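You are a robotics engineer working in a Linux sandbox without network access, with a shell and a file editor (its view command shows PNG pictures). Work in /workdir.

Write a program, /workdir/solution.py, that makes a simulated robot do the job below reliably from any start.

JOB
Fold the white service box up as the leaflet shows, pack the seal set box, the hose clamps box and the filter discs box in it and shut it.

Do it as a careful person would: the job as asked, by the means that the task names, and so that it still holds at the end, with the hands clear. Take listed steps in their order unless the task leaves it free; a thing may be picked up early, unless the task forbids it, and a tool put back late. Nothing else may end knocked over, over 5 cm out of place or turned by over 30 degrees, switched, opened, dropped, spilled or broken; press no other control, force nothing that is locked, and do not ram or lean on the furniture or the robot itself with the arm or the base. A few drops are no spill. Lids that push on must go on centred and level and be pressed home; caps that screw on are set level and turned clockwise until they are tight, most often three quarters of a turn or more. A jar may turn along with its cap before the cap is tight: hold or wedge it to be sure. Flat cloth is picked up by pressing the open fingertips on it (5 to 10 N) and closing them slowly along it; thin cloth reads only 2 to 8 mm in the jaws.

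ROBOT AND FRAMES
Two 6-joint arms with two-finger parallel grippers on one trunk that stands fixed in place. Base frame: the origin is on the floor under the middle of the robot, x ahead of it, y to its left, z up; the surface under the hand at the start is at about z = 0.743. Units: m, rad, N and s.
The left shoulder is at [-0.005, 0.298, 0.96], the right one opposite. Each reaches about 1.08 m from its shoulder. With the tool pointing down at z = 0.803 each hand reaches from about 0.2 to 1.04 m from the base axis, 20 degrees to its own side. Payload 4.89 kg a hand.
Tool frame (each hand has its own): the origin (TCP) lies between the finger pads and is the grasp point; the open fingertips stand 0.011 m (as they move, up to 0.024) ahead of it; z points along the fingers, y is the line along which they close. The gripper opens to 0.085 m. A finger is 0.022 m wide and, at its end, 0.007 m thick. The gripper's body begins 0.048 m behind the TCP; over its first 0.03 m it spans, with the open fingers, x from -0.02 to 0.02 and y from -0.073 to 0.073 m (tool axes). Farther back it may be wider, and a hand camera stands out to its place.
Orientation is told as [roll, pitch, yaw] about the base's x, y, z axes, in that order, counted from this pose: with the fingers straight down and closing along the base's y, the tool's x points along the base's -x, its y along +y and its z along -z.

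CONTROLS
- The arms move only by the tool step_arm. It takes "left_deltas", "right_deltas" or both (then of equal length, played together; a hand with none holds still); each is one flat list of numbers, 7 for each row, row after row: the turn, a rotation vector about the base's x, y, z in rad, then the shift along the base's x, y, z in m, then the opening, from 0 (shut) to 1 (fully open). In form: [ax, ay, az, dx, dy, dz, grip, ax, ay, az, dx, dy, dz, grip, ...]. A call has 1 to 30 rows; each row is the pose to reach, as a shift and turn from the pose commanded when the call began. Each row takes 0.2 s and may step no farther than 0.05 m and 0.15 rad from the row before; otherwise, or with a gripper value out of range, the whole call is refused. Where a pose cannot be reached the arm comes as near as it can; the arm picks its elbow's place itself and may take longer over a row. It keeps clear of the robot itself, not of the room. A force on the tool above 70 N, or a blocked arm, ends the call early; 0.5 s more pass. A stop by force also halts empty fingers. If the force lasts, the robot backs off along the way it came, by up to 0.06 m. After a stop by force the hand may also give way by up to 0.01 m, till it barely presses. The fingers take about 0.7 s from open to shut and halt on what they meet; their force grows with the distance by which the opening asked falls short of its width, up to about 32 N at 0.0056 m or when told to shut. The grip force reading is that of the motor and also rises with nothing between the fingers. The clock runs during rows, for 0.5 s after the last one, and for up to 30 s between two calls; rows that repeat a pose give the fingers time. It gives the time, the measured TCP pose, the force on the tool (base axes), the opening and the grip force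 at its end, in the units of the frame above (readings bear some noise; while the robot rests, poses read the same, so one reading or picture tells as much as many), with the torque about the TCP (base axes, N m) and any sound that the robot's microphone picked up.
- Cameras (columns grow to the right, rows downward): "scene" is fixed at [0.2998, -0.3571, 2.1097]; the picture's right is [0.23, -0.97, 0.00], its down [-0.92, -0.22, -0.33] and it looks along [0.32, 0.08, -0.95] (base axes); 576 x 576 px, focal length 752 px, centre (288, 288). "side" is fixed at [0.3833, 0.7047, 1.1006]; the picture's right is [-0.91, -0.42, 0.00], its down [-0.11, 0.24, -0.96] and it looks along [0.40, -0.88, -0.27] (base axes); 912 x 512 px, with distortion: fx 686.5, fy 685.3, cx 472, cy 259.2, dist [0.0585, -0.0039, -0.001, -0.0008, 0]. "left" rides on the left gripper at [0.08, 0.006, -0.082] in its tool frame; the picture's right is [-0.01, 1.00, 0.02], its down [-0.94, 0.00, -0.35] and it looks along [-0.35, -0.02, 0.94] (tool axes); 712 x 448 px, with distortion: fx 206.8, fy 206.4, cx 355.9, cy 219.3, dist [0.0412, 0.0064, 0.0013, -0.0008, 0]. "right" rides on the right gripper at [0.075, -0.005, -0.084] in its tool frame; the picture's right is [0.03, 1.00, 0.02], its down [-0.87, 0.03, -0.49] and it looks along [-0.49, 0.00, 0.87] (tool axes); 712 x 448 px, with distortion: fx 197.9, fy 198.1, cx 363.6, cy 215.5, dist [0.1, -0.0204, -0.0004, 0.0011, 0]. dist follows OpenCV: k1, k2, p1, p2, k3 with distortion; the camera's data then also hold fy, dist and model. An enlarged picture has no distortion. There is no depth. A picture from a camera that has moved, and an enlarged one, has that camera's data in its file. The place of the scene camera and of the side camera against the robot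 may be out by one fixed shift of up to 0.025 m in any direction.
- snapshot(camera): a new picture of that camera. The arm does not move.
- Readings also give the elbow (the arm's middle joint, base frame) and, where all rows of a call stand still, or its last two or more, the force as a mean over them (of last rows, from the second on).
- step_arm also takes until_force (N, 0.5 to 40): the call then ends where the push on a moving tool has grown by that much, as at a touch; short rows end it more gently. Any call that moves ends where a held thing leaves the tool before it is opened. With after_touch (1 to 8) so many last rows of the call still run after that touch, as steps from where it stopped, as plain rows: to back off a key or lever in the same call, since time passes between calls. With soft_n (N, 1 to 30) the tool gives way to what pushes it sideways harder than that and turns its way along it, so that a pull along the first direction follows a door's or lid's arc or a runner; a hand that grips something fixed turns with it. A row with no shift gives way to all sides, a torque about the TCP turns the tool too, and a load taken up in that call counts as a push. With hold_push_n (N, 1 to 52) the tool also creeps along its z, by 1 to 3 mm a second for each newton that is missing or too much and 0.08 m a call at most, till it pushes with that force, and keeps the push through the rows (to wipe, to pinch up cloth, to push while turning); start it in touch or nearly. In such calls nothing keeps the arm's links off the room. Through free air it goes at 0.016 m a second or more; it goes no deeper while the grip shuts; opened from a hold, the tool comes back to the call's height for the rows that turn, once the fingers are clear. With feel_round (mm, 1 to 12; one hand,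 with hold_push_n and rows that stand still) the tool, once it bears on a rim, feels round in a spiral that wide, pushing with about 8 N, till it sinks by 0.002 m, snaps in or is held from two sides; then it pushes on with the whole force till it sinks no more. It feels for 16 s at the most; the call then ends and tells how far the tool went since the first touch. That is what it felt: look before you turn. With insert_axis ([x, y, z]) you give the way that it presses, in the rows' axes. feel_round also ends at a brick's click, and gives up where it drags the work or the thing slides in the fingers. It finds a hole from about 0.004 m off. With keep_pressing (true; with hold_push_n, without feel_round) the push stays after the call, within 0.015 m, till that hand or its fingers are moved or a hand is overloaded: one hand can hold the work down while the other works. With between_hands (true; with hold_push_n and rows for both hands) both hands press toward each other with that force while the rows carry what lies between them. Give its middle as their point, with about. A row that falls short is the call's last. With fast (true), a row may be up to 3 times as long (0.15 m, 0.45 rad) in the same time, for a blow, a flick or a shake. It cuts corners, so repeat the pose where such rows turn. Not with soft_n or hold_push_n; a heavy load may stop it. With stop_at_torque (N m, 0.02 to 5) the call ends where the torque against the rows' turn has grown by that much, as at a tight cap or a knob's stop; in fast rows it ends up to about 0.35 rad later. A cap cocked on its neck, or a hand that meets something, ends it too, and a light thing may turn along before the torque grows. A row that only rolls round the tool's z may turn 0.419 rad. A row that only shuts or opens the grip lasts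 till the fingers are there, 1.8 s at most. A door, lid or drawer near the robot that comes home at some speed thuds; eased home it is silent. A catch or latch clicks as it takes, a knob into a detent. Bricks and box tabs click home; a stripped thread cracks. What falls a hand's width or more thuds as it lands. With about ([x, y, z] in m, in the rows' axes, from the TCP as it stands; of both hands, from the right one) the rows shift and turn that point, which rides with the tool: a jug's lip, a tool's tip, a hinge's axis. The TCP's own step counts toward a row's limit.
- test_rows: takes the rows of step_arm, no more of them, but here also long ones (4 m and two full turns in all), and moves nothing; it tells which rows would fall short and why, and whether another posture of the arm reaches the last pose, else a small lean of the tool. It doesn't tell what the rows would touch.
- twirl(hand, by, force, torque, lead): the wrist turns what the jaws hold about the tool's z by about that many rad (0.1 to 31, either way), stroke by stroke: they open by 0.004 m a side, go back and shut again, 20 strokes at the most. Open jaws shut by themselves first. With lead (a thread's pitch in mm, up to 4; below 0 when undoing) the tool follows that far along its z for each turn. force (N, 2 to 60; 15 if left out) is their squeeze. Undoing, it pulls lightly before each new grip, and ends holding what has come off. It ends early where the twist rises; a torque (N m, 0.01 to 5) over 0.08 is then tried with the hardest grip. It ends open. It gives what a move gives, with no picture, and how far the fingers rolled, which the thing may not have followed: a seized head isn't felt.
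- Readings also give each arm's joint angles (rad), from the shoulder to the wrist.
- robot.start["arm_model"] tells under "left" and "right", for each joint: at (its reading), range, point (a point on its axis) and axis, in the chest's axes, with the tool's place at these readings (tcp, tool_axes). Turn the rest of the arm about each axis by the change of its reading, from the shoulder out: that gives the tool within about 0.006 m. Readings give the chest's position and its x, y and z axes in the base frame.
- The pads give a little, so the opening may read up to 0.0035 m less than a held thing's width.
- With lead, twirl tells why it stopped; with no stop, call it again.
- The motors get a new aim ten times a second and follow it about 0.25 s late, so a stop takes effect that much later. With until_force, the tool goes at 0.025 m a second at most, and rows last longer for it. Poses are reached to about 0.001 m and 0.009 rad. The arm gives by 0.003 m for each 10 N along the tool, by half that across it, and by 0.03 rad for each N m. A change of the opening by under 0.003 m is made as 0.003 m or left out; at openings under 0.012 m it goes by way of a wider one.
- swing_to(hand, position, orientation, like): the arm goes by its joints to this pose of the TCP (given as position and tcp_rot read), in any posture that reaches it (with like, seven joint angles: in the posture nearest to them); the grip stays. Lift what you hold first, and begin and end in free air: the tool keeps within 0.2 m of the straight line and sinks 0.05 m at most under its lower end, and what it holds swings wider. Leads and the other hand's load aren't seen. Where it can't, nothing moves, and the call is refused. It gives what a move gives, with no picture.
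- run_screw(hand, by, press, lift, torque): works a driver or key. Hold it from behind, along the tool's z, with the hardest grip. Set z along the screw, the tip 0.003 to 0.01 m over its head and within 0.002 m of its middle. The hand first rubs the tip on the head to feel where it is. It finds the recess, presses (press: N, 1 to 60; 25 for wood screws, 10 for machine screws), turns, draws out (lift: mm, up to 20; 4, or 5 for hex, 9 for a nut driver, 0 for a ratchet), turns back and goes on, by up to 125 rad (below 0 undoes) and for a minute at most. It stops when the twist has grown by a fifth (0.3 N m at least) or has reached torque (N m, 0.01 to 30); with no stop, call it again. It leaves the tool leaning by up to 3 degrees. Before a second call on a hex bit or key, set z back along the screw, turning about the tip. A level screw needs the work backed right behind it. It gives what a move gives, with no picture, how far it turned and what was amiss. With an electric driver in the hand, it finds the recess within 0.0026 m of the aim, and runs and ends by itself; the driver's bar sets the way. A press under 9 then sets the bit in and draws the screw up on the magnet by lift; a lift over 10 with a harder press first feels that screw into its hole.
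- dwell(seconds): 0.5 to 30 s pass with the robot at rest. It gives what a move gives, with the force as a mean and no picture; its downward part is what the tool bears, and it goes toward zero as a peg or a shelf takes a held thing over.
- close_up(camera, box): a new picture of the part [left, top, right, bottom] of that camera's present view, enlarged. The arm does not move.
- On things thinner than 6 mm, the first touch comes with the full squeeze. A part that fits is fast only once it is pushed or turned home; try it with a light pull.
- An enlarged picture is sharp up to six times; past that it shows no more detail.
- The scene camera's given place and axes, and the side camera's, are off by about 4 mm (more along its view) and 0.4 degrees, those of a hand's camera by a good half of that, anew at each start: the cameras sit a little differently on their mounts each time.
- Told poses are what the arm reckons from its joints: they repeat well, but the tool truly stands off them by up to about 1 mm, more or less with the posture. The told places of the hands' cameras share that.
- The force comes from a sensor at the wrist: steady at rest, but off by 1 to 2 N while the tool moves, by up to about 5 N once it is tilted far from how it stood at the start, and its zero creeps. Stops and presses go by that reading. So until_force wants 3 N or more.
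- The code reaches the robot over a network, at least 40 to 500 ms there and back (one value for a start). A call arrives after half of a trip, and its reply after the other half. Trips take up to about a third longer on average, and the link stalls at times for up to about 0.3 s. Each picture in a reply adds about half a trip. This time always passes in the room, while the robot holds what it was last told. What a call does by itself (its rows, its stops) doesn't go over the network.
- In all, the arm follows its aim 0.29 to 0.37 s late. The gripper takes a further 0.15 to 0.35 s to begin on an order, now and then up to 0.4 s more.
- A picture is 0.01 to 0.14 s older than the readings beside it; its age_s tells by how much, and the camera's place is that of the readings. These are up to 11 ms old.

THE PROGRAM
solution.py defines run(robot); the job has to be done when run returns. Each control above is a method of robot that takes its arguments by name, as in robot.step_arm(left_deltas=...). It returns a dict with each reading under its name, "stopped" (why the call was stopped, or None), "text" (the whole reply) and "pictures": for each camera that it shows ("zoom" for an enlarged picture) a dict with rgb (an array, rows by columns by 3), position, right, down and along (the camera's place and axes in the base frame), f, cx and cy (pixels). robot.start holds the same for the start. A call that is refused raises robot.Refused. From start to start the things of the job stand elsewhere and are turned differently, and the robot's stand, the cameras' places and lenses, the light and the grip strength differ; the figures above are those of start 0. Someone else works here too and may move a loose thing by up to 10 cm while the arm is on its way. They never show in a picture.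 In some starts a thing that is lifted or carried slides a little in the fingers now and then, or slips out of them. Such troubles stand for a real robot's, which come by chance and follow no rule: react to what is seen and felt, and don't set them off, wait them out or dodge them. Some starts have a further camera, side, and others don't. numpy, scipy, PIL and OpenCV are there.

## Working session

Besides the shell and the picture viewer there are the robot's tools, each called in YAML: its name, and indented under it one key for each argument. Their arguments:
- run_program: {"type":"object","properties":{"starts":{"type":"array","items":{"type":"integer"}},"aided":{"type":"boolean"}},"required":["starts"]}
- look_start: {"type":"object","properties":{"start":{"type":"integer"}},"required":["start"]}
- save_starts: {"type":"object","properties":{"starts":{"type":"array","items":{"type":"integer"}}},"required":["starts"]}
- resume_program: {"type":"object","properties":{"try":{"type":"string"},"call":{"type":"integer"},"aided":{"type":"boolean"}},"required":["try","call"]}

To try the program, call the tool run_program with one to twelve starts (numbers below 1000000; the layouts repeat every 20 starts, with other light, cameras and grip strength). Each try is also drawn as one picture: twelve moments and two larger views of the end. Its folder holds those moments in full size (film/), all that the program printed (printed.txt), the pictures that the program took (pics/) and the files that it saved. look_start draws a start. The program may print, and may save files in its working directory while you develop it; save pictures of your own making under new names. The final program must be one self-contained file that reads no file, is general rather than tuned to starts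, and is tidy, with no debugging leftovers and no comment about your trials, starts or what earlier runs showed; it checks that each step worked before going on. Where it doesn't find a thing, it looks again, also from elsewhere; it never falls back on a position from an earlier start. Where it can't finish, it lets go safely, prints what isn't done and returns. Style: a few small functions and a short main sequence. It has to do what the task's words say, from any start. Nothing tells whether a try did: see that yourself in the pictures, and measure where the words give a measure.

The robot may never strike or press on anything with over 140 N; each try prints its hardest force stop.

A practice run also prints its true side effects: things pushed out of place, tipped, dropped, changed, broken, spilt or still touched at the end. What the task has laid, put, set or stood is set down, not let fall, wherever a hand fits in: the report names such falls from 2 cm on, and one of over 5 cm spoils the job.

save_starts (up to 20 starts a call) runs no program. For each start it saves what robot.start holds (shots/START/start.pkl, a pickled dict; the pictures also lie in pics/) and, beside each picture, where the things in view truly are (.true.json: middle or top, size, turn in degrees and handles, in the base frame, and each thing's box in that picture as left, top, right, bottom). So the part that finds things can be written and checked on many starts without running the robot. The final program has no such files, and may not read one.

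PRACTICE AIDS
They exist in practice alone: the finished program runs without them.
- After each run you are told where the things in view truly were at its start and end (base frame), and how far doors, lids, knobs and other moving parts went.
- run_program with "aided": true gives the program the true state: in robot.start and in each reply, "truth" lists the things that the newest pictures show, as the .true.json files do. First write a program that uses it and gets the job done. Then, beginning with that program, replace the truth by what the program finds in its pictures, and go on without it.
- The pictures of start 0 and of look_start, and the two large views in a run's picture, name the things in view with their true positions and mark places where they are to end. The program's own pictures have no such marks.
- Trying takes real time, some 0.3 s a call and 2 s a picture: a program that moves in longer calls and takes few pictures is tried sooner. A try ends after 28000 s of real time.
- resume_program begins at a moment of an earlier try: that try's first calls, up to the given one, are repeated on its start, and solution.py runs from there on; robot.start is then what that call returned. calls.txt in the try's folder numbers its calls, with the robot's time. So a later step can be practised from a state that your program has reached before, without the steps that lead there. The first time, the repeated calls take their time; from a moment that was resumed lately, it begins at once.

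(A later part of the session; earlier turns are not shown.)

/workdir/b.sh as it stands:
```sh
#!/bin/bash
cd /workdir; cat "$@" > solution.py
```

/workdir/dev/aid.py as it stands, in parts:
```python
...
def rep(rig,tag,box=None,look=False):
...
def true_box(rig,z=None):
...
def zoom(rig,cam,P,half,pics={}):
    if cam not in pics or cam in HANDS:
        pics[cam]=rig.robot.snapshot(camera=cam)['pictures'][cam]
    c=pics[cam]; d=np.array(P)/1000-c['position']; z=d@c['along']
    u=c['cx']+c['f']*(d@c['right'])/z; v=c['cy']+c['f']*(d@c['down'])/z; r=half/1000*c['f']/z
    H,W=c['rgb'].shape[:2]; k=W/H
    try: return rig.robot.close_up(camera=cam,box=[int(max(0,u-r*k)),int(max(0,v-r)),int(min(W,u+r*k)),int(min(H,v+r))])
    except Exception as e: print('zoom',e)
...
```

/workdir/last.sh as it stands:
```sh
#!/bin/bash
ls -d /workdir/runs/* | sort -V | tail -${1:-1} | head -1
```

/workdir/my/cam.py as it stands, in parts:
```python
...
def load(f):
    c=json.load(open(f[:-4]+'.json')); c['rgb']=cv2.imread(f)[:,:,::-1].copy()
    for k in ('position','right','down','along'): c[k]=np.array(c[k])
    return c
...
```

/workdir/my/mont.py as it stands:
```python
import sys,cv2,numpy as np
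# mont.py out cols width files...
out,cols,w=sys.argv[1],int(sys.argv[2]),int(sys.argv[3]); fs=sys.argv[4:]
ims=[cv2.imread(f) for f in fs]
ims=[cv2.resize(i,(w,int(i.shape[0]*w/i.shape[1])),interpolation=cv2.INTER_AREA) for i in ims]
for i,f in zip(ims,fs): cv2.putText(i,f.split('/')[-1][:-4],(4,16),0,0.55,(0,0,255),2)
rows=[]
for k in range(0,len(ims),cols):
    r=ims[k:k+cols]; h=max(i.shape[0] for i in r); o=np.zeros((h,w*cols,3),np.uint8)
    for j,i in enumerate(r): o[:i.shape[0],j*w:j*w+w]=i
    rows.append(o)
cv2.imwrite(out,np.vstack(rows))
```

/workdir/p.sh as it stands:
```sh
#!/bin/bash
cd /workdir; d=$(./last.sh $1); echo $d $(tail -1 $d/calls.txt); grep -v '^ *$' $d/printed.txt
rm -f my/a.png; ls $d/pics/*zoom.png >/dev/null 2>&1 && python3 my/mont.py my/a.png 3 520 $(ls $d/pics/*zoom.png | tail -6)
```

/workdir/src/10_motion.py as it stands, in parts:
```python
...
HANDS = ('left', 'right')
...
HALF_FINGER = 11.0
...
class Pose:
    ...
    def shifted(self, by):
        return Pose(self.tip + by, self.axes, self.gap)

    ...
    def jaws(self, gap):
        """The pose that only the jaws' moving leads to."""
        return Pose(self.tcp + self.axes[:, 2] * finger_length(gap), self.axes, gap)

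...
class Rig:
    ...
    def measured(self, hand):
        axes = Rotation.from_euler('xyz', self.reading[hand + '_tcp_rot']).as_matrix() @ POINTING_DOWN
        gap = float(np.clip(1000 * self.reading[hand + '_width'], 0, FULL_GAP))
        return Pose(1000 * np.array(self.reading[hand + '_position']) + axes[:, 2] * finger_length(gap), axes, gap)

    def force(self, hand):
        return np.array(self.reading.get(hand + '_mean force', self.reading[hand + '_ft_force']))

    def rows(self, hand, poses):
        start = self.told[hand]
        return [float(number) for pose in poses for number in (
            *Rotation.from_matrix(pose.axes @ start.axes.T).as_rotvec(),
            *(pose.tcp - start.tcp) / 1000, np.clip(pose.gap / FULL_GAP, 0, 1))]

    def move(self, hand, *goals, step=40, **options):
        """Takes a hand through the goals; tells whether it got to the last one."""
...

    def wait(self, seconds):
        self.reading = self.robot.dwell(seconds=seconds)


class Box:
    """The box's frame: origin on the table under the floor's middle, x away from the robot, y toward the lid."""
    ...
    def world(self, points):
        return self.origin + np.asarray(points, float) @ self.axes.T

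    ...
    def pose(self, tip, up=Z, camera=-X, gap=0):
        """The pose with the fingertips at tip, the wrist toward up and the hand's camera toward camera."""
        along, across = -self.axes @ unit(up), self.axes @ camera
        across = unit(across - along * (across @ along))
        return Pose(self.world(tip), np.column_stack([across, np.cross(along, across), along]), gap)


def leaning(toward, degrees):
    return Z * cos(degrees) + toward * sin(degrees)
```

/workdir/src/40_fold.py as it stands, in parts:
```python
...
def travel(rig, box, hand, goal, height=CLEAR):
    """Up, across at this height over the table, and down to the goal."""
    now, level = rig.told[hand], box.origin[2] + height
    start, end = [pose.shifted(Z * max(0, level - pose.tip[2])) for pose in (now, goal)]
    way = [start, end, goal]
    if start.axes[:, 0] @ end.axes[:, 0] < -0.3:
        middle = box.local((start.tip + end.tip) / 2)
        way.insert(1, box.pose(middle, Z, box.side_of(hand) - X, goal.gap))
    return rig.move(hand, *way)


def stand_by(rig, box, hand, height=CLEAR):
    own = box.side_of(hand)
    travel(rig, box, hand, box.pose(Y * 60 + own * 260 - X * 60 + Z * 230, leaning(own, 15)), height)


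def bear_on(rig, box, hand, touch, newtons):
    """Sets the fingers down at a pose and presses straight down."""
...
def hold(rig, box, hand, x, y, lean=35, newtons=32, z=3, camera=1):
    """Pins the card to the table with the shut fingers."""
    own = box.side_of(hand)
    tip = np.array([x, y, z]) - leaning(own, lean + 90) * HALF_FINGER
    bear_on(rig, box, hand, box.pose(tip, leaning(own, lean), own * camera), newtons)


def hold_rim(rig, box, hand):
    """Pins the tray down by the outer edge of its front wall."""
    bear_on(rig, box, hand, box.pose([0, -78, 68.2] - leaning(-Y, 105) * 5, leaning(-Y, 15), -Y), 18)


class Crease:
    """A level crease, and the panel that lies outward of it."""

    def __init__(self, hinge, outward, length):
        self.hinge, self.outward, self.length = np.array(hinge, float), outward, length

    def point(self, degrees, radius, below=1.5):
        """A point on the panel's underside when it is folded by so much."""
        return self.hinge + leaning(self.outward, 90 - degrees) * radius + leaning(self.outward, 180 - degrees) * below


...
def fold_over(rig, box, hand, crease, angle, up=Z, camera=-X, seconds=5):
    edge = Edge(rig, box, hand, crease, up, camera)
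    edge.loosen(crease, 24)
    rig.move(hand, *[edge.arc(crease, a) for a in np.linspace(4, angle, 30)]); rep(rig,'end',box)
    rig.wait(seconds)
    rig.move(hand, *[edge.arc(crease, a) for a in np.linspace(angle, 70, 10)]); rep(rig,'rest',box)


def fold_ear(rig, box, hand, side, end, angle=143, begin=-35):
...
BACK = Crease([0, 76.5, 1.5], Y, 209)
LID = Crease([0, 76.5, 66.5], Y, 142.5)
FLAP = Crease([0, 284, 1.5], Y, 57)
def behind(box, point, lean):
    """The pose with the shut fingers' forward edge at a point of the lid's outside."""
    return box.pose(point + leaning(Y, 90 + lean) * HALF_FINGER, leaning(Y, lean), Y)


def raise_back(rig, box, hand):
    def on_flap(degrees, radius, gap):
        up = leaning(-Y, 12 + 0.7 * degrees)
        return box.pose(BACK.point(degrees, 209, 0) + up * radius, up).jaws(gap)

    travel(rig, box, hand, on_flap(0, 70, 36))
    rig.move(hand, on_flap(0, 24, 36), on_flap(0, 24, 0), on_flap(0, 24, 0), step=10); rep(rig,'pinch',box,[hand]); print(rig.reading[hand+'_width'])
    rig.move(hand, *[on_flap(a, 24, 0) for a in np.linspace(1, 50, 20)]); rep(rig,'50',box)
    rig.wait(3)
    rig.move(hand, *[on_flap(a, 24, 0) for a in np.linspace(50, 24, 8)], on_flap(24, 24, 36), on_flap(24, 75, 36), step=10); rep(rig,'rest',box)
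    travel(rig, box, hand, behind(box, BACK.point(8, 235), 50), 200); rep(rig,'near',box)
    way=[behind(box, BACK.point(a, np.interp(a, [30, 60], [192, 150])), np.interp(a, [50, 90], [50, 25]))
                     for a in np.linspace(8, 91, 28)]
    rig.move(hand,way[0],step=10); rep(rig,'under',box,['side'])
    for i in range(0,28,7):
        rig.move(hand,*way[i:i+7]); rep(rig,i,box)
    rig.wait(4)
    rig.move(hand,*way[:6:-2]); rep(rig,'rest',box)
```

View /workdir/my/a.png

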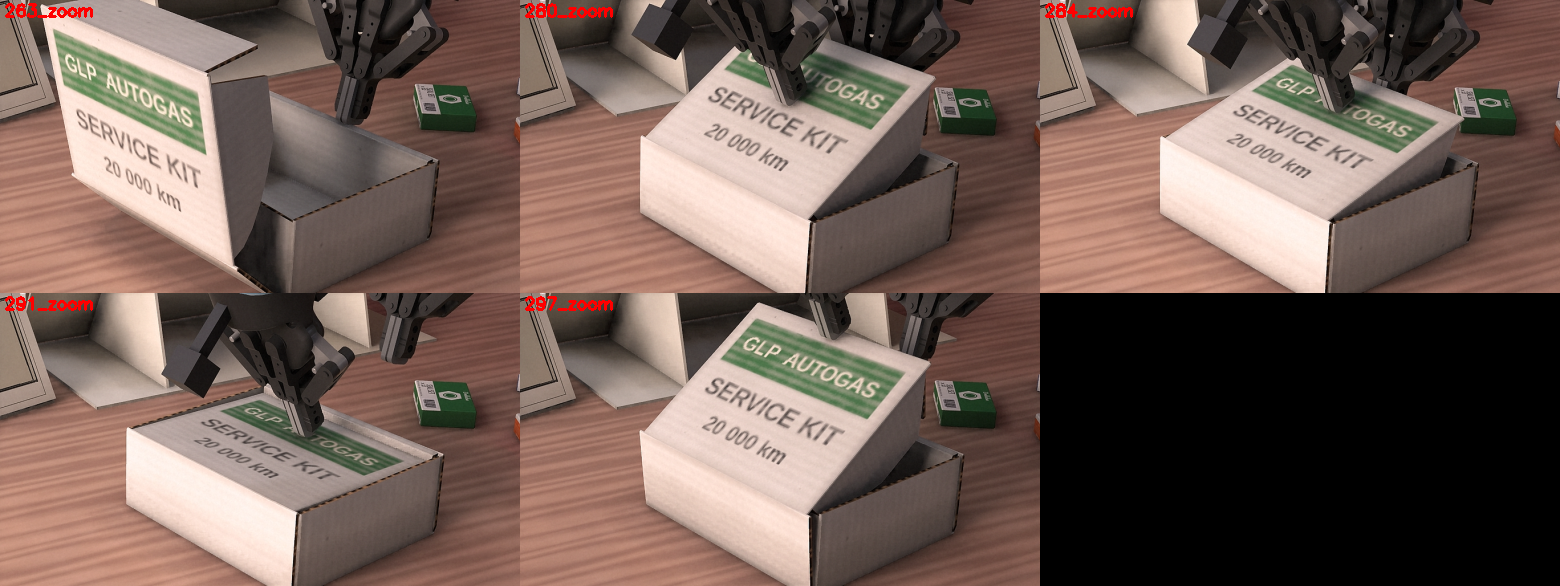

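```bash
cd /workdir && cat > dev/t.py <<'E'
def trial(rig):
    box=true_box(rig,732.5); print(box.origin,box.heading); L,F=box.lid_hand,box.front_hand
    for i in range(8):
        rig.move(L,rig.told[L].shifted(-Z*2),step=2); rep(rig,'press',box,['side'] if i==0 else False)
        if rig.force(L)[2]>20: break
    rig.wait(25); rep(rig,'held',box)
    zoom(rig,'side',box.world([0,0,60]),110)
    for i in range(4):
        rig.move(L,rig.told[L].shifted(Z*20),step=4); rep(rig,'off',box)
    zoom(rig,'side',box.world([0,0,60]),110)
E
./b.sh src/10_motion.py src/40_fold.py dev/aid.py dev/t.py; python3 - <<'E'
import json
d=json.load(open('/workdir/shots/6/pics/000_scene.true.json'))
print({k:v for k,v in d.items() if k!='things'})
for t in d['things']:
    if any(s in t['name'] for s in ('flap','lid','inside')) or t['name']=='white service box': print(t)
E
```

```text
{'time_s': 0.0}
{'name': 'white service box', 'centre': [0.66, -0.043, 0.734], 'size': [0.183, 0.153, 0.003], 'yaw': 7.0, 'tilt': 0, 'foot_top_z': [0.732, 0.735], 'box': [207, 272, 331, 391]}
{'name': 'white service box inside', 'top': [0.66, -0.042, 0.735], 'size': [0.156, 0.116], 'yaw': 7.0}
{'name': 'white service box lid', 'centre': [0.633, 0.168, 0.734], 'moves': 'turns', 'axis': [0.99, 0.13, 0.0], 'pivot': [0.642, 0.097, 0.734], 'now': 0.0, 'shut_open': [90.0, 0.0], 'box': [141, 218, 252, 308]}
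{'name': 'white service box left lid wing', 'centre': [0.522, 0.158, 0.734], 'handles': [[0.496, 0.171, 0.734]], 'moves': 'turns', 'axis': [-0.13, 0.99, 0.0], 'pivot': [0.547, 0.157, 0.734], 'now': 0.0, 'shut_open': [90.0, 0.0], 'box': [128, 262, 184, 310]}
{'name': 'white service box right lid wing', 'centre': [0.743, 0.186, 0.734], 'handles': [[0.765, 0.205, 0.734]], 'moves': 'turns', 'axis': [0.13, -0.99, 0.0], 'pivot': [0.719, 0.179, 0.734], 'now': 0.0, 'shut_open': [90.0, 0.0], 'box': [216, 199, 255, 249]}
{'name': 'white service box lid flap', 'centre': [0.62, 0.267, 0.734], 'handles': [[0.618, 0.287, 0.734]], 'moves': 'turns', 'axis': [0.99, 0.13, 0.0], 'pivot': [0.624, 0.239, 0.734], 'now': -0.0, 'shut_open': [90.0, 0.0], 'box': [130, 204, 193, 258]}
```

resume_program:
  try: "034_start6"
  call: 236
  aided: true

```text
start 6: the program ran to its end; ended at 691 s after 17 calls; force stops 0; side effects: kit pack lid is still touched; picture: runs/035_start6/film.png
truly, at the start (base frame, m): white service box middle [0.66, -0.043, 0.734], turned 7.0 degrees; seal set box middle [0.753, -0.327, 0.741], turned 141.0 degrees; white service box inside top [0.66, -0.042, 0.735], turned 7.0 degrees; hose clamps box middle [0.726, -0.457, 0.741], turned -166.0 degrees; filter discs box middle [0.648, -0.353, 0.742], turned -34.0 degrees; white service box back wall middle [0.646, 0.065, 0.734], turned to -0.0 degrees (shut 90.0, open 0.0); white service box lid middle [0.633, 0.168, 0.734], turned to 0.0 degrees (shut 90.0, open 0.0); white service box left back ear middle [0.524, 0.043, 0.734], turned to 0.0 degrees (shut 90.0, open 0.0); white service box right back ear middle [0.77, 0.074, 0.734], turned to 0.0 degrees (shut 90.0, open 0.0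); white service box left lid wing middle [0.522, 0.158, 0.734], turned to 0.0 degrees (shut 90.0, open 0.0); white service box right lid wing middle [0.743, 0.186, 0.734], turned to 0.0 degrees (shut 90.0, open 0.0); white service box left side middle [0.537, -0.059, 0.734], turned to 0.0 degrees (shut 90.0, open 0.0); white service box lid flap middle [0.62, 0.267, 0.734], turned to -0.0 degrees (shut 90.0, open 0.0); white service box right side middle [0.783, -0.028, 0.734], turned to -0.0 degrees (shut 90.0, open 0.0); white service box front wall middle [0.674, -0.152, 0.734], turned to -0.0 degrees (shut 90.0, open 0.0); white service box left front ear middle [0.55, -0.161, 0.734], turned to -0.0 degrees (shut 90.0, open 0.0)
truly, at the end (base frame, m): white service box middle [0.668, -0.057, 0.734], turned 6.0 degrees; seal set box middle [0.753, -0.327, 0.741], turned 141.0 degrees; white service box inside top [0.667, -0.056, 0.735], turned 6.0 degrees; hose clamps box middle [0.726, -0.457, 0.741], turned -166.0 degrees; filter discs box middle [0.648, -0.353, 0.742], turned -34.0 degrees; white service box lid flap middle [0.673, -0.107, 0.843], turned to 102.9 degrees (shut 90.0, open 0.0); white service box lid middle [0.665, -0.038, 0.834], turned to 65.0 degrees (shut 90.0, open 0.0); white service box wall top middle [0.676, -0.13, 0.798], turned to 92.7 degrees (shut 90.0, open 0.0); white service box front wall middle [0.676, -0.134, 0.766], turned to 89.6 degrees (shut 90.0, open 0.0); white service box inner wall middle [0.675, -0.127, 0.766], turned to 86.7 degrees (shut 90.0, open 0.0); white service box left lid wing middle [0.585, -0.062, 0.815], turned to 101.7 degrees (shut 90.0, open 0.0); white service box right lid wing middle [0.748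, -0.044, 0.815], turned to 101.7 degrees (shut 90.0, open 0.0); white service box left side middle [0.577, -0.068, 0.766], turned to 90.0 degrees (shut 90.0, open 0.0); white service box right side middle [0.758, -0.047, 0.766], turned to 89.9 degrees (shut 90.0, open 0.0); white service box back wall middle [0.659, 0.021, 0.766], turned to 85.2 degrees (shut 90.0, open 0.0); white service box left back ear middle [0.598, 0.008, 0.766], turned to 90.1 degrees (shut 90.0, open 0.0)
truly, parts that move: white service box back wall turns from 90 (shut) to 0 (open) degrees: -0 at the start, -0 to 90.5 on the way, 85.2 at the end; white service box lid turns from 90 (shut) to 0 (open) degrees: 0 at the start, 0 to 93.6 on the way, 65 at the end; white service box left back ear turns from 90 (shut) to 0 (open) degrees: 0 at the start, 0 to 94 on the way, 90.1 at the end; white service box right back ear turns from 90 (shut) to 0 (open) degrees: 0 at the start, 0 to 93.5 on the way, 93.5 at the end; white service box left lid wing turns from 90 (shut) to 0 (open) degrees: 0 at the start, 0 to 104.1 on the way, 101.7 at the end; white service box right lid wing turns from 90 (shut) to 0 (open) degrees: 0 at the start, 0 to 104.1 on the way, 101.7 at the end; white service box left side turns from 90 (shut) to 0 (open) degrees: 0 at the start, 0 to 90 on the way, 90 at the end; white service box lid flap turns from 90 (shut) to 0 (open) degrees: -0 at the start, -0 to 108 on the way, 102.9 at the end
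```

```bash
cd /workdir && ./p.sh
```

```text
/workdir/runs/035_start6 253 691.2 s close_up
[667.2 -57.4 732.5] 6.482189666675235
[3] press t=649 FL [-1.4  0.8  2.1] FR [ 1.6 -0.4 -0.6] sL=90 sR=90 ebL=94 ebR=93 fw=90 wt=93 iw=87 bw=90 lid=93 wL=102 wR=102 B=([0.667, -0.057, 0.734], 6.0, 0)
[4] press t=651 FL [-2.   0.8  4.2] FR [ 1.4 -0.5 -0.7] 
[5] press t=652 FL [-2.7  1.1  7.9] FR [ 1.4 -0.2 -0.6] 
[6] press t=653 FL [-3.6  1.4 11.9] FR [ 1.5 -0.3 -0.5] 
[7] press t=654 FL [-4.3  2.  15.9] FR [ 1.4 -0.3 -0.4] ebR=94
[8] press t=655 FL [-5.4  2.4 19.7] FR [ 1.3 -0.  -0.5] 
[9] press t=656 FL [-5.8  2.8 24. ] FR [ 1.4 -0.3 -0.6] 
[10] held t=682 FL [-5.1  2.5 22.8] FR [ 1.4 -0.2 -0.5] lid=94 wL=104 wR=104 B=([0.668, -0.058, 0.734], 6.0, 0)
[13] off t=685 FL [ 0.2  1.  -0.2] FR [ 1.5 -0.3 -0.4] lid=89 wL=102 wR=102 flap=103
[14] off t=687 FL [-0.5  0.6 -0.4] FR [ 1.6 -0.4 -0.5] ebL=93 bw=88 lid=80 B=([0.668, -0.057, 0.734], 6.0, 0)
[15] off t=689 FL [-0.9  0.3 -1.3] FR [ 1.6 -0.2 -0.4] ebL=92 bw=86 lid=72
[16] off t=691 FL [-0.7  0.6 -0.4] FR [ 1.4 -0.3 -0.4] ebL=90 bw=85 lid=65
```

```bash
cd /workdir
grep -v '^ *$' runs/029_start6/printed.txt | head -40; python3 my/mont.py my/a.png 3 520 runs/029_start6/film/0[1-7]*.png
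```

```text
[7] hold t=356 FL [-1.   0.2 -0.1] FR [-3.1 -1.1 30.2] sL=89 sR=89 ebL=82 ebR=83 wt=90 iw=89 B=([0.659, -0.043, 0.734], 7.0, 0)
   push 5.3 1.5 [15.1 -1.8  6.3]
[11] first t=367 FL [23.   0.1  2.5] FR [-7.3 -0.3 31.8] wR=16 B=([0.659, -0.042, 0.734], 7.0, 0)
   push 5.3 1.5 [13.  -1.4  4.7]
[13] again t=372 FL [ 8.9 -0.2 15.9] FR [-5.7  0.4 30.6] wR=1
[14] end t=378 FL [ 4.2 -0.1 12. ] FR [-6.7  0.  30.5] wR=172
[16] rest t=387 FL [-1.1  0.3 -0.2] FR [-7.1 -0.3 30.9] wR=102
   push -4.0 1.5 [-4.4  0.1  0.9]
   push -4.0 2.9 [-7.5  0.2  0.6]
[22] first t=400 FL [-10.3   0.7  -1.6] FR [-4.8 -0.1 30.1] wL=21
   push -4.0 2.9 [-6.3 -0.5 -0.2]
   push -4.0 3.6 [-7.5  0.4  0. ]
[25] again t=406 FL [-7.9  0.3 -0.2] FR [-4.8  0.  30.1] wL=6
[26] end t=412 FL [-13.    0.9  17.2] FR [-3.6  0.3 29.2] wL=172
[28] rest t=421 FL [-1.1  0.  -0.2] FR [-4.4  0.1 30. ] wL=102
   push 6.7 1.5 [-0.3 11.6  9.9]
[32] first t=434 FL [ 0.6 20.   1.7] FR [-4.  -3.8 30.6] flap=13 B=([0.66, -0.044, 0.734], 7.0, 0)
   push 6.7 1.5 [-0.8 10.4  7.3]
[34] again t=437 FL [-5.2 12.  19.1] FR [-3.1 -3.  29.6] flap=0
[35] end t=444 FL [-13.2  21.7  41.4] FR [-1.4 -8.4 28.6] flap=172 B=([0.661, -0.046, 0.734], 7.0, 0)
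[37] rest t=458 FL [-0.2  0.1  0.2] FR [-3.  -8.7 30.6] flap=104
[42] done t=467 FL [-1.1  0.6 -0.3] FR [1.  0.6 0.2] efL=90 efR=90 fw=90
```

View /workdir/my/a.png

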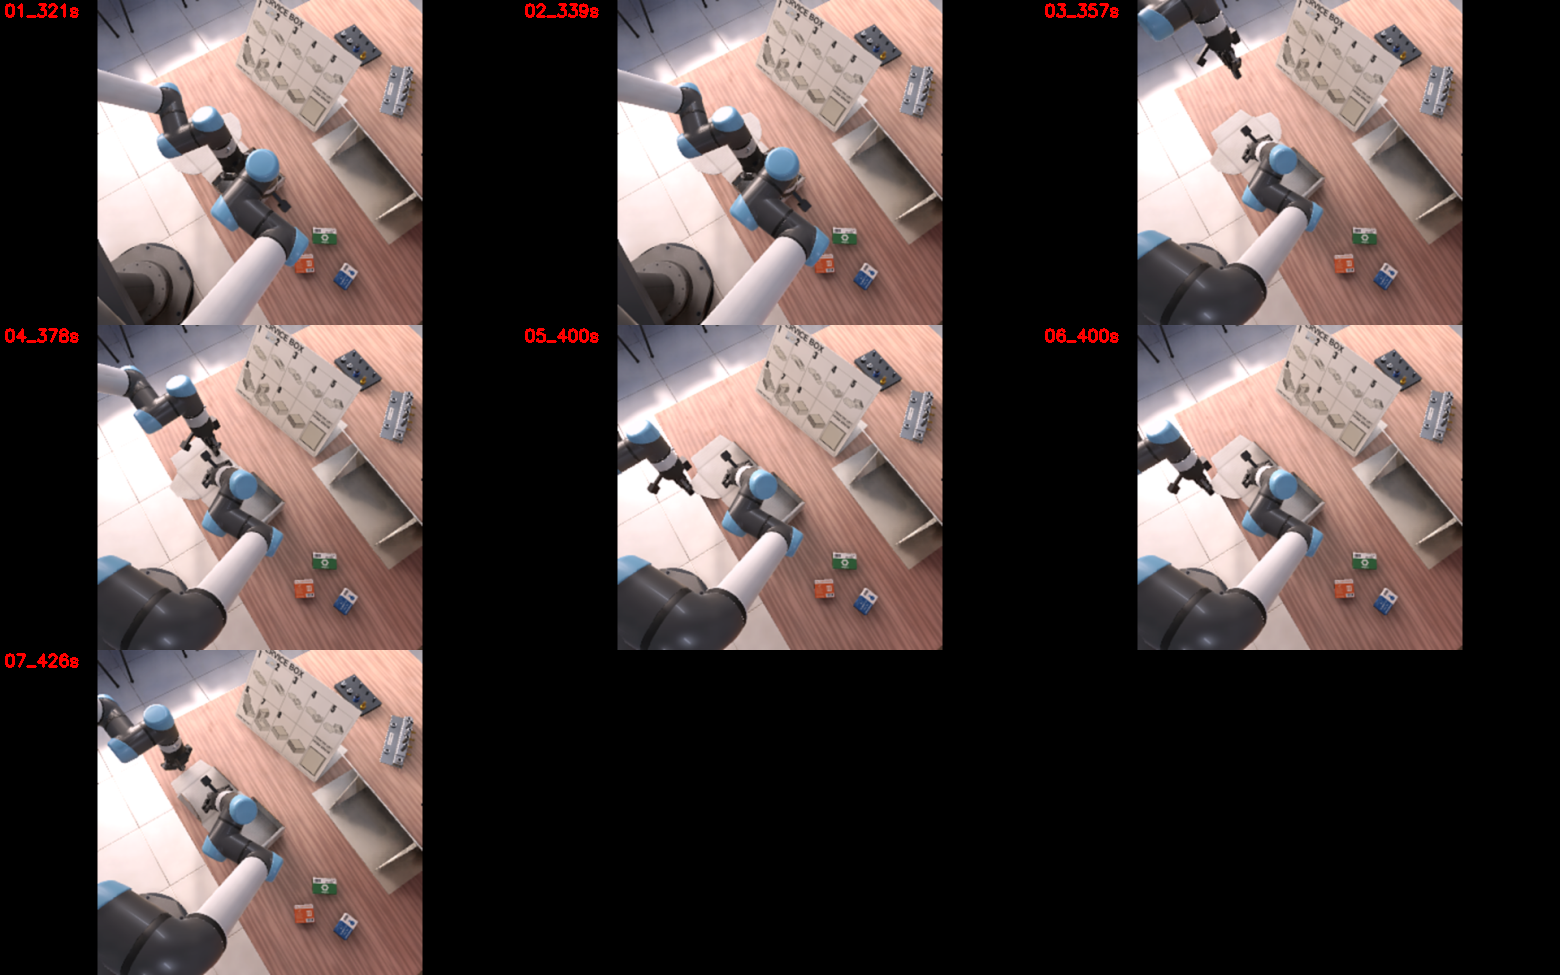

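```bash
cd /workdir && python3 - <<'E'
s=open('src/10_motion.py').read()
s=s.replace('''    def wait(self, seconds):''','''    def move_both(self, ways):
        """Takes both hands through their poses together, one pose for each row."""
        self.reading = self.robot.step_arm(**{hand + '_deltas': self.rows(hand, ways[hand]) for hand in HANDS})
        self.told = {hand: ways[hand][-1] for hand in HANDS}
        if self.reading['stopped'] or 'short by' in self.reading['text']:
            self.told = {hand: self.measured(hand).jaws(self.told[hand].gap) for hand in HANDS}
            return False
        return True

    def wait(self, seconds):''')
open('src/10_motion.py','w').write(s)
s=open('src/40_fold.py').read()
s=s.replace('''    return rig.move(hand, *way)
''','''    arrived = rig.move(hand, *way)
    if arrived and np.linalg.norm(rig.measured(hand).tcp - goal.tcp) > 2.5:
        print('resync',rig.measured(hand).tcp - goal.tcp)
        rig.told[hand] = rig.measured(hand).jaws(goal.gap)
        arrived = rig.move(hand, goal)
    return arrived
''',1)
s=s.replace("box.pose([0, -78, 68.2] - leaning(-Y, 105) * 5, leaning(-Y, 15), -Y), 18)","box.pose([0, -78, 68.2] + leaning(-Y, 122) * 3, leaning(-Y, 32), -Y), 20)")
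s=s[:s.index('def raise_back')]+'''def raise_back(rig, box, hand):
    def on_flap(degrees, radius, gap):
        up = leaning(Y, 30 - 0.85 * degrees)
        return box.pose(BACK.point(degrees, 208.5, 0) + up * radius, up).jaws(gap)

    travel(rig, box, hand, on_flap(0, 75, 44))
    rig.move(hand, on_flap(0, 26, 44), on_flap(0, 26, 0), on_flap(0, 26, 0), step=10); rep(rig,'pinch',box,[hand]); print(rig.reading[hand+'_width'])
    rig.move(hand, *[on_flap(a, 26, 0) for a in np.linspace(1, 70, 24)]); rep(rig,'70',box,['side'])
    rig.wait(4)
    rig.move(hand, *[on_flap(a, 26, 0) for a in np.linspace(70, 30, 10)], on_flap(30, 26, 44), on_flap(30, 80, 44), step=10); rep(rig,'rest',box)


def push_up(rig, box, hand):
    way = [behind(box, BACK.point(a, np.interp(a, [10, 40, 55, 80], [190, 190, 145, 100])), 45) for a in np.linspace(14, 91, 26)]
    travel(rig, box, hand, behind(box, BACK.point(12, 240), 45), 230); rep(rig,'near',box)
    rig.move(hand, *way); rep(rig,'up',box,['side'])
    return way


def on_hinge(box, slope, radius=8, depth=0):
    """The pose with the shut fingertips flat on the lid when it stands open by this slope."""
    return box.pose(LID.point(180 - slope, radius) - Z * depth, leaning(Y, min(slope, 45)), Y)


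def on_flap(box, slope, fold, radius=42, off=1.5):
    """The pose with the shut fingers' edge on the flap's outside."""
    flap = Crease(LID.point(180 - slope, LID.length, 0), -Y, FLAP.length)
    point = flap.point(slope - fold, radius, -off)
    return box.pose(point + leaning(-Y, 115) * HALF_FINGER, leaning(-Y, 25), -Y)


def shut(rig, box):
    L, F = box.lid_hand, box.front_hand
    push_up(rig, box, L)
    rig.move(L, *[behind(box, LID.point(a, 35), 45) for a in np.linspace(92, 135, 12)]); rep(rig,135,box)
    rig.move(L, *[on_hinge(box, s, r) for s, r in zip(np.linspace(45, 33, 10), np.linspace(24, 10, 10))]); rep(rig,'33',box)
    rig.move(L, on_hinge(box, 33, 10, 8), step=2); rep(rig,'pressed',box,['side']); zoom(rig,'side',box.world([0,0,80]),110)
    rig.move(F, rig.told[F].shifted(box.axes @ [0, -5, 12]), rig.told[F].shifted(box.axes @ [0, -55, 12]),
             on_flap(box, 33, 30, 85), on_flap(box, 33, 30), step=15); rep(rig,'F off',box)
    rig.move(F, *[on_flap(box, 33, f) for f in np.linspace(34, 108, 19)]); rep(rig,'tuck',box); zoom(rig,'side',box.world([0,0,80]),110)
    slopes = np.linspace(32, 12, 21)
    rig.move_both({L: [on_hinge(box, s, 10, 8) for s in slopes],
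                   F: [on_flap(box, s, np.interp(s, [12, 20], [100, 108]), np.interp(s, [12, 22], [17, 42])) for s in slopes]}); rep(rig,'in',box); zoom(rig,'side',box.world([0,0,80]),110)
    top = lambda z: box.pose([0, -50, z], leaning(-Y, 15), -Y)
    rig.move(F, rig.told[F].shifted(box.axes @ [0, -15, 5]), rig.told[F].shifted(box.axes @ [0, -15, 50]), top(135), top(100), step=12); rep(rig,'over',box)
    rig.move(F, top(64), step=3); rep(rig,'down',box)
    rig.move(L, rig.told[L].shifted(Z * 60), step=8); rep(rig,'L off',box)
    rig.wait(6)
    rig.move(F, top(135), step=4); rep(rig,'F off',box,True)
    rig.wait(10); rep(rig,'later',box); zoom(rig,'side',box.world([0,0,60]),110)
'''
open('src/40_fold.py','w').write(s)
E
cat > dev/t.py <<'E'
def trial(rig):
    box=Box([659.3,-43.3,732.5],7.2); L,F=box.lid_hand,box.front_hand
    travel(rig,box,L,box.pose([0,200,200],leaning(Y,20)))
    hold_rim(rig,box,F); rep(rig,'rim',box,[L])
    for side in (1,-1): fold_ear(rig,box,L,side,1,157,65)
    travel(rig,box,L,box.pose([100,330,200],leaning(Y,20)))
    hold(rig,box,F,0,195,40,camera=-1); rep(rig,'hold',box,[L])
    for side in (1,-1):
        fold_over(rig,box,L,Crease([side*87.5,230,1.5],X*side,55.5),161,leaning(Y,20))
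    fold_over(rig,box,L,FLAP,108,Z,Y)
    travel(rig,box,L,box.pose([0,330,200],leaning(Y,20)))
    hold_rim(rig,box,F); rep(rig,'rim',box,[L])
    raise_back(rig,box,L)
    shut(rig,box)
E
./b.sh src/10_motion.py src/40_fold.py dev/aid.py dev/t.py
```

```text
(no output)
```

resume_program:
  try: "028_start6"
  call: 115
  aided: true

```text
start 6: the program ran to its end; ended at 622 s after 93 calls; force stops 0; side effects: kit pack flap is still touched; picture: runs/036_start6/film.png
truly, at the start (base frame, m): white service box middle [0.66, -0.043, 0.734], turned 7.0 degrees; seal set box middle [0.753, -0.327, 0.741], turned 141.0 degrees; white service box inside top [0.66, -0.042, 0.735], turned 7.0 degrees; hose clamps box middle [0.726, -0.457, 0.741], turned -166.0 degrees; filter discs box middle [0.648, -0.353, 0.742], turned -34.0 degrees; white service box back wall middle [0.646, 0.065, 0.734], turned to -0.0 degrees (shut 90.0, open 0.0); white service box lid middle [0.633, 0.168, 0.734], turned to 0.0 degrees (shut 90.0, open 0.0); white service box left back ear middle [0.524, 0.043, 0.734], turned to 0.0 degrees (shut 90.0, open 0.0); white service box right back ear middle [0.77, 0.074, 0.734], turned to 0.0 degrees (shut 90.0, open 0.0); white service box left lid wing middle [0.522, 0.158, 0.734], turned to 0.0 degrees (shut 90.0, open 0.0); white service box right lid wing middle [0.743, 0.186, 0.734], turned to 0.0 degrees (shut 90.0, open 0.0); white service box left side middle [0.537, -0.059, 0.734], turned to 0.0 degrees (shut 90.0, open 0.0); white service box lid flap middle [0.62, 0.267, 0.734], turned to -0.0 degrees (shut 90.0, open 0.0); white service box right side middle [0.783, -0.028, 0.734], turned to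 -0.0 degrees (shut 90.0, open 0.0); white service box front wall middle [0.674, -0.152, 0.734], turned to -0.0 degrees (shut 90.0, open 0.0); white service box left front ear middle [0.55, -0.161, 0.734], turned to -0.0 degrees (shut 90.0, open 0.0)
truly, at the end (base frame, m): white service box middle [0.66, -0.039, 0.734], turned 7.0 degrees; seal set box middle [0.753, -0.327, 0.741], turned 141.0 degrees; white service box inside top [0.66, -0.037, 0.735], turned 7.0 degrees; hose clamps box middle [0.726, -0.457, 0.741], turned -166.0 degrees; filter discs box middle [0.648, -0.353, 0.742], turned -34.0 degrees; white service box lid flap middle [0.669, -0.113, 0.869], turned to -4.1 degrees (shut 90.0, open 0.0); white service box lid middle [0.659, -0.023, 0.827], turned to 70.2 degrees (shut 90.0, open 0.0); white service box wall top middle [0.669, -0.112, 0.799], turned to 88.9 degrees (shut 90.0, open 0.0); white service box back wall middle [0.651, 0.04, 0.766], turned to 86.0 degrees (shut 90.0, open 0.0); white service box inner wall middle [0.668, -0.108, 0.767], turned to 90.5 degrees (shut 90.0, open 0.0); white service box front wall middle [0.669, -0.115, 0.766], turned to 89.6 degrees (shut 90.0, open 0.0); white service box left back ear middle [0.59, 0.027, 0.766], turned to 89.5 degrees (shut 90.0, open 0.0); white service box left lid wing middle [0.576, -0.046, 0.806], turned to 94.2 degrees (shut 90.0, open 0.0); white service box right lid wing middle [0.745, -0.027, 0.806], turned to 94.4 degrees (shut 90.0, open 0.0); white service box left side middle [0.569, -0.049, 0.766], turned to 89.4 degrees (shut 90.0, open 0.0); white service box right side middle [0.752, -0.028, 0.766], turned to 89.4 degrees (shut 90.0, open 0.0)
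truly, parts that move: white service box back wall turns from 90 (shut) to 0 (open) degrees: -0 at the start, -0.6 to 90.5 on the way, 86 at the end; white service box lid turns from 90 (shut) to 0 (open) degrees: 0 at the start, -0.2 to 92.4 on the way, 70.2 at the end; white service box left back ear turns from 90 (shut) to 0 (open) degrees: 0 at the start, 0 to 159.3 on the way, 89.5 at the end; white service box right back ear turns from 90 (shut) to 0 (open) degrees: 0 at the start, 0 to 157.9 on the way, 89.5 at the end; white service box left lid wing turns from 90 (shut) to 0 (open) degrees: 0 at the start, 0 to 160.3 on the way, 94.2 at the end; white service box right lid wing turns from 90 (shut) to 0 (open) degrees: 0 at the start, 0 to 160.7 on the way, 94.4 at the end; white service box left side turns from 90 (shut) to 0 (open) degrees: 0 at the start, 0 to 89.4 on the way, 89.4 at the end; white service box lid flap turns from 90 (shut) to 0 (open) degrees: -0 at the start, -39.8 to 108 on the way, -4.1 at the end
```

```bash
cd /workdir && ./p.sh
```

```text
/workdir/runs/036_start6 208 621.4 s close_up
resync [ -2.    0.4 -14.3]
[7] rim t=352 FL [-1.   0.3 -0.3] FR [-1.   0.1 18.8] sL=89 sR=89 efL=90 ebL=82 ebR=83 fw=90 wt=90 iw=89 bw=-1 B=([0.659, -0.043, 0.734], 7.0, 0)
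[9] 157 t=364 FL [-1.3  1.1  0.2] FR [-0.2 -0.8 18.4] ebR=158 bw=0
[11] rest t=373 FL [-1.2  0.1 -0.4] FR [ 1.1  0.1 18.1] ebR=93
[13] 157 t=383 FL [-0.5  0.4 -0.2] FR [ 0.8 -0.7 18.5] ebL=159
[15] rest t=393 FL [-0.6  0.9 -0.1] FR [ 1.  -0.6 18.3] ebL=94
[23] hold t=411 FL [-1.   0.2 -0.2] FR [-1.  -0.1 30.6] 
   push -1.9 1.5 [ 9.5 -0.4  2.5]
[27] first t=421 FL [ 9.9 -0.5 -0.3] FR [-1.2 -0.1 30.9] wR=22
   push -1.9 1.5 [ 7.8 -0.1  3. ]
[29] again t=426 FL [6.6 0.3 3.3] FR [-0.9 -0.2 31.2] wR=5
[30] end t=433 FL [1.3 0.1 1.3] FR [-0.8 -0.1 30.9] wR=160
[32] rest t=442 FL [-1.2  0.8 -0.5] FR [-1.   0.  30.8] wR=95
   push -4.0 1.5 [-3.1  1.4  0.7]
   push -4.0 3.3 [-10.3   1.1   1.8]
[38] first t=455 FL [-9.8  1.5 -0.9] FR [-0.2  0.1 30.2] wL=20
   push -4.0 3.3 [-6.7 -1.2  0.4]
   push -4.0 3.9 [-10.6   0.2   0.8]
[41] again t=460 FL [-11.4   0.9   0.5] FR [-0.3  0.  30.2] wL=5
[42] end t=467 FL [-2.3 -0.5  1.8] FR [-0.6  0.2 30.3] wL=160
[44] rest t=476 FL [-1.2  0.4  0.4] FR [-0.9  0.2 30.5] wL=94
   push -2.9 1.5 [-0.5  4.6  6.3]
   push -2.9 2.8 [0.3 8.4 4.1]
[50] first t=491 FL [-0.8 12.3  1. ] FR [-0.6 -0.2 30.3] flap=21
   push -2.9 2.8 [-1.  10.   6.5]
[52] again t=495 FL [-2.2 10.7  7. ] FR [-0.4 -0.  30.4] flap=4
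[53] end t=502 FL [-1.6  3.4  0.6] FR [-0.8  0.1 30.4] flap=108
[55] rest t=511 FL [-1.3  0.7 -0.3] FR [-0.6 -0.  30.7] flap=74
[62] rim t=528 FL [-0.8  0.3 -0.3] FR [-1.7 -0.6 20.1] efR=90 flap=62
[65] pinch t=534 FL [ 0.  -0.2  0.4] FR [-1.4 -0.4 20. ] flap=60
0.0029
[67] 70 t=540 FL [-5.9  1.2  1.4] FR [ 0.4 -1.2 15.2] iw=90 lid=11 wR=94 flap=46 B=([0.659, -0.039, 0.734], 7.0, 0)
[69] rest t=552 FL [-1.4 -0.4 -0.1] FR [ 0.5 -0.5  0.2] wt=89 lid=0 flap=58 B=([0.659, -0.035, 0.734], 7.0, 0)
[70] near t=557 FL [-1.6  1.1 -1.2] FR [1.1 0.2 0.5] 
[72] up t=564 FL [-0.7  4.1 -0.7] FR [ 0.5 -3.1  0.3] bw=90 lid=11 B=([0.659, -0.036, 0.734], 7.0, 0)
[73] 135 t=568 FL [-2.8  7.7  2. ] FR [ 1.2 -5.4  0.2] lid=45 B=([0.66, -0.037, 0.734], 7.0, 0)
[74] 33 t=570 FL [-0.1  0.7  7.4] FR [ 1.2 -3.7  0.5] lid=56
[76] pressed t=572 FL [-2.9  0.4 21.9] FR [ 2.  -3.1  0.2] lid=62
[79] F off t=577 FL [-2.1 -0.3 16.7] FR [ 0.8 -0.5  0. ] bw=89 lid=83 flap=57
[80] tuck t=582 FL [-1.7  0.2 16.3] FR [ 0.9 -0.4 -0.5] 
[82] in t=588 FL [-1.7  0.5 14.7] FR [ 0.5  0.  -0.1] lid=85 flap=46
[84] over t=592 FL [-1.6  0.3 15. ] FR [ 0.  -0.5  0.6] flap=47
[85] down t=595 FL [-0.5  1.6 12.6] FR [-3.1  2.2 13.7] ebL=92 ebR=92 bw=88 lid=92 flap=-35
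[86] L off t=598 FL [-1.1  1.   0. ] FR [-3.1  2.1 13.4] flap=-38
[91] F off t=609 FL [-0.9  1.1 -0.3] FR [ 0.5 -0.4 -0.8] ebL=90 ebR=90 bw=86 lid=70 flap=-4 B=([0.66, -0.039, 0.734], 7.0, 0)
[92] later t=621 FL [-1.2  1.2 -0.4] FR [ 0.5 -0.3 -0.6] 
```

View /workdir/my/a.png

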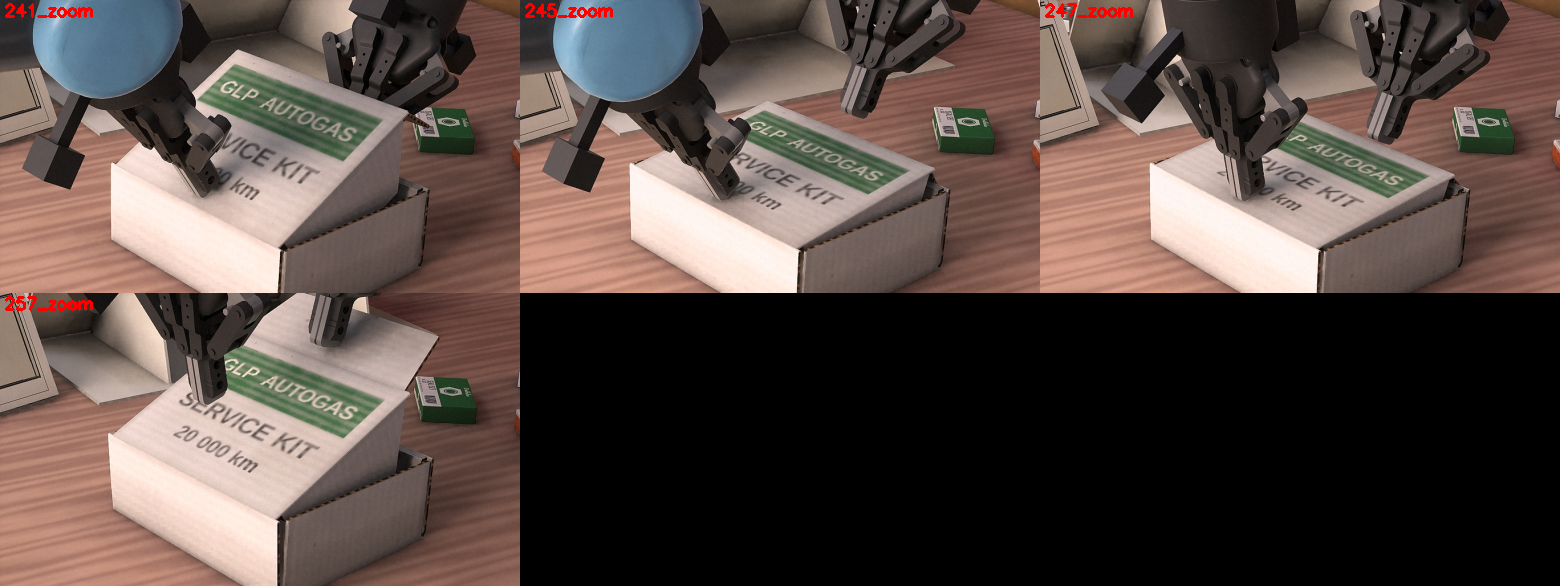

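```bash
cd /workdir && python3 - <<'E'
s=open('src/40_fold.py').read()
old=s[s.index('def hold_rim'):s.index('class Crease')]
s=s.replace(old,'''def on_rim(box, lean, depth=0):
    """The pose with the shut fingertips on the front wall's outer edge."""
    return box.pose([0, -78, 68.2 - depth], leaning(-Y, lean), -Y)


''')
old=s[s.index('    push_up(rig, box, L)\n'):s.index("    top = lambda z")]
s=s.replace(old,'''    bear_on(rig, box, F, on_rim(box, 10), 20); rep(rig,'rim',box)
    push_up(rig, box, L)
    rig.move(F, *[on_rim(box, a, d) for a, d in zip(np.linspace(10, 42, 10), np.linspace(6, 3, 10))]); rep(rig,'roll',box)
    rig.move(L, *[behind(box, LID.point(a, 38), 45) for a in np.linspace(92, 135, 12)]); rep(rig,135,box)
    rig.move(L, *[on_hinge(box, s, r) for s, r in zip(np.linspace(45, 30, 10), np.linspace(27, 12, 10))], on_hinge(box, 30, 6, 3),step=2); rep(rig,'30',box)
    rig.move(L, on_hinge(box, 30, 6, 8), step=2); rep(rig,'pressed',box,['side']); zoom(rig,'side',box.world([0,0,80]),110)
    rig.move(F, rig.told[F].shifted(box.axes @ [0, -12, 8]), rig.told[F].shifted(box.axes @ [0, -55, 12]),
             on_flap(box, 30, 30, 85), on_flap(box, 30, 30), step=15); rep(rig,'F off',box)
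    rig.move(F, *[on_flap(box, 30, f, np.interp(f,[55,110],[48,40])) for f in np.linspace(34, 110, 19)]); rep(rig,'tuck',box); zoom(rig,'side',box.world([0,0,80]),110)
    slopes = np.linspace(29, 12, 18)
    rig.move_both({L: [on_hinge(box, s, 6, 8) for s in slopes],
                   F: [on_flap(box, s, np.interp(s, [12, 20], [100, 110]), np.interp(s, [12, 22], [17, 40])) for s in slopes]}); rep(rig,'in',box); zoom(rig,'side',box.world([0,0,80]),110)
''')
open('src/40_fold.py','w').write(s)
E
cat > dev/t.py <<'E'
def trial(rig):
    box=true_box(rig,732.5); L,F=box.lid_hand,box.front_hand
    hold(rig,box,F,0,-10,12,camera=1) if 0 else bear_on(rig,box,F,box.pose([0,-15,3],leaning(-Y,10),-X),30); rep(rig,'hold',box,[L])
    raise_back(rig,box,L)
    way=push_up(rig,box,L); rig.wait(5); rig.move(L,*way[::-3]); rep(rig,'rest',box)
    stand_by(rig,box,F); travel(rig,box,L,box.pose([0,330,230],leaning(Y,20),Y),230); rep(rig,'ready',box,True)
    box=true_box(rig,732.5); print(box.origin,box.heading)
    shut(rig,box)
E
./b.sh src/10_motion.py src/40_fold.py dev/aid.py dev/t.py
```

```text
(no output)
```

resume_program:
  try: "036_start6"
  call: 177
  aided: true

```text
start 6: the program ran to its end; ended at 672 s after 55 calls; force stops 0; side effects: none; picture: runs/037_start6/film.png
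truly, at the start (base frame, m): white service box middle [0.66, -0.043, 0.734], turned 7.0 degrees; seal set box middle [0.753, -0.327, 0.741], turned 141.0 degrees; white service box inside top [0.66, -0.042, 0.735], turned 7.0 degrees; hose clamps box middle [0.726, -0.457, 0.741], turned -166.0 degrees; filter discs box middle [0.648, -0.353, 0.742], turned -34.0 degrees; white service box back wall middle [0.646, 0.065, 0.734], turned to -0.0 degrees (shut 90.0, open 0.0); white service box lid middle [0.633, 0.168, 0.734], turned to 0.0 degrees (shut 90.0, open 0.0); white service box left back ear middle [0.524, 0.043, 0.734], turned to 0.0 degrees (shut 90.0, open 0.0); white service box right back ear middle [0.77, 0.074, 0.734], turned to 0.0 degrees (shut 90.0, open 0.0); white service box left lid wing middle [0.522, 0.158, 0.734], turned to 0.0 degrees (shut 90.0, open 0.0); white service box right lid wing middle [0.743, 0.186, 0.734], turned to 0.0 degrees (shut 90.0, open 0.0); white service box left side middle [0.537, -0.059, 0.734], turned to 0.0 degrees (shut 90.0, open 0.0); white service box lid flap middle [0.62, 0.267, 0.734], turned to -0.0 degrees (shut 90.0, open 0.0); white service box right side middle [0.783, -0.028, 0.734], turned to -0.0 degrees (shut 90.0, open 0.0); white service box front wall middle [0.674, -0.152, 0.734], turned to -0.0 degrees (shut 90.0, open 0.0); white service box left front ear middle [0.55, -0.161, 0.734], turned to -0.0 degrees (shut 90.0, open 0.0)
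truly, at the end (base frame, m): white service box middle [0.659, -0.049, 0.734], turned 7.0 degrees; seal set box middle [0.753, -0.327, 0.741], turned 141.0 degrees; hose clamps box middle [0.726, -0.457, 0.741], turned -166.0 degrees; filter discs box middle [0.648, -0.353, 0.742], turned -34.0 degrees; white service box wall top middle [0.667, -0.122, 0.799], turned to 91.6 degrees (shut 90.0, open 0.0); white service box lid middle [0.658, -0.042, 0.797], turned to 93.3 degrees (shut 90.0, open 0.0); white service box back wall middle [0.65, 0.028, 0.766], turned to 88.3 degrees (shut 90.0, open 0.0); white service box lid flap middle [0.666, -0.114, 0.767], turned to 86.7 degrees (shut 90.0, open 0.0); white service box inner wall middle [0.667, -0.118, 0.766], turned to 87.8 degrees (shut 90.0, open 0.0); white service box left back ear middle [0.588, 0.015, 0.766], turned to 91.9 degrees (shut 90.0, open 0.0); white service box front wall middle [0.668, -0.126, 0.766], turned to 89.6 degrees (shut 90.0, open 0.0); white service box left lid wing middle [0.574, -0.055, 0.772], turned to 94.3 degrees (shut 90.0, open 0.0); white service box right lid wing middle [0.743, -0.035, 0.772], turned to 94.5 degrees (shut 90.0, open 0.0); white service box left side middle [0.568, -0.06, 0.766], turned to 89.7 degrees (shut 90.0, open 0.0); white service box right side middle [0.75, -0.038, 0.766], turned to 89.6 degrees (shut 90.0, open 0.0); leaflet middle [1.014, -0.267, 0.865], turned 86.0 degrees
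truly, parts that move: white service box back wall turns from 90 (shut) to 0 (open) degrees: -0 at the start, -2.1 to 90.5 on the way, 88.3 at the end; white service box lid turns from 90 (shut) to 0 (open) degrees: 0 at the start, -0.2 to 93.3 on the way, 93.3 at the end; white service box left back ear turns from 90 (shut) to 0 (open) degrees: 0 at the start, 0 to 159.3 on the way, 91.9 at the end; white service box right back ear turns from 90 (shut) to 0 (open) degrees: 0 at the start, 0 to 157.9 on the way, 91.9 at the end; white service box left lid wing turns from 90 (shut) to 0 (open) degrees: 0 at the start, 0 to 160.3 on the way, 94.3 at the end; white service box right lid wing turns from 90 (shut) to 0 (open) degrees: 0 at the start, 0 to 160.7 on the way, 94.5 at the end; white service box left side turns from 90 (shut) to 0 (open) degrees: 0 at the start, 0 to 89.7 on the way, 89.7 at the end; white service box lid flap turns from 90 (shut) to 0 (open) degrees: -0 at the start, -0 to 113.1 on the way, 86.7 at the end
```

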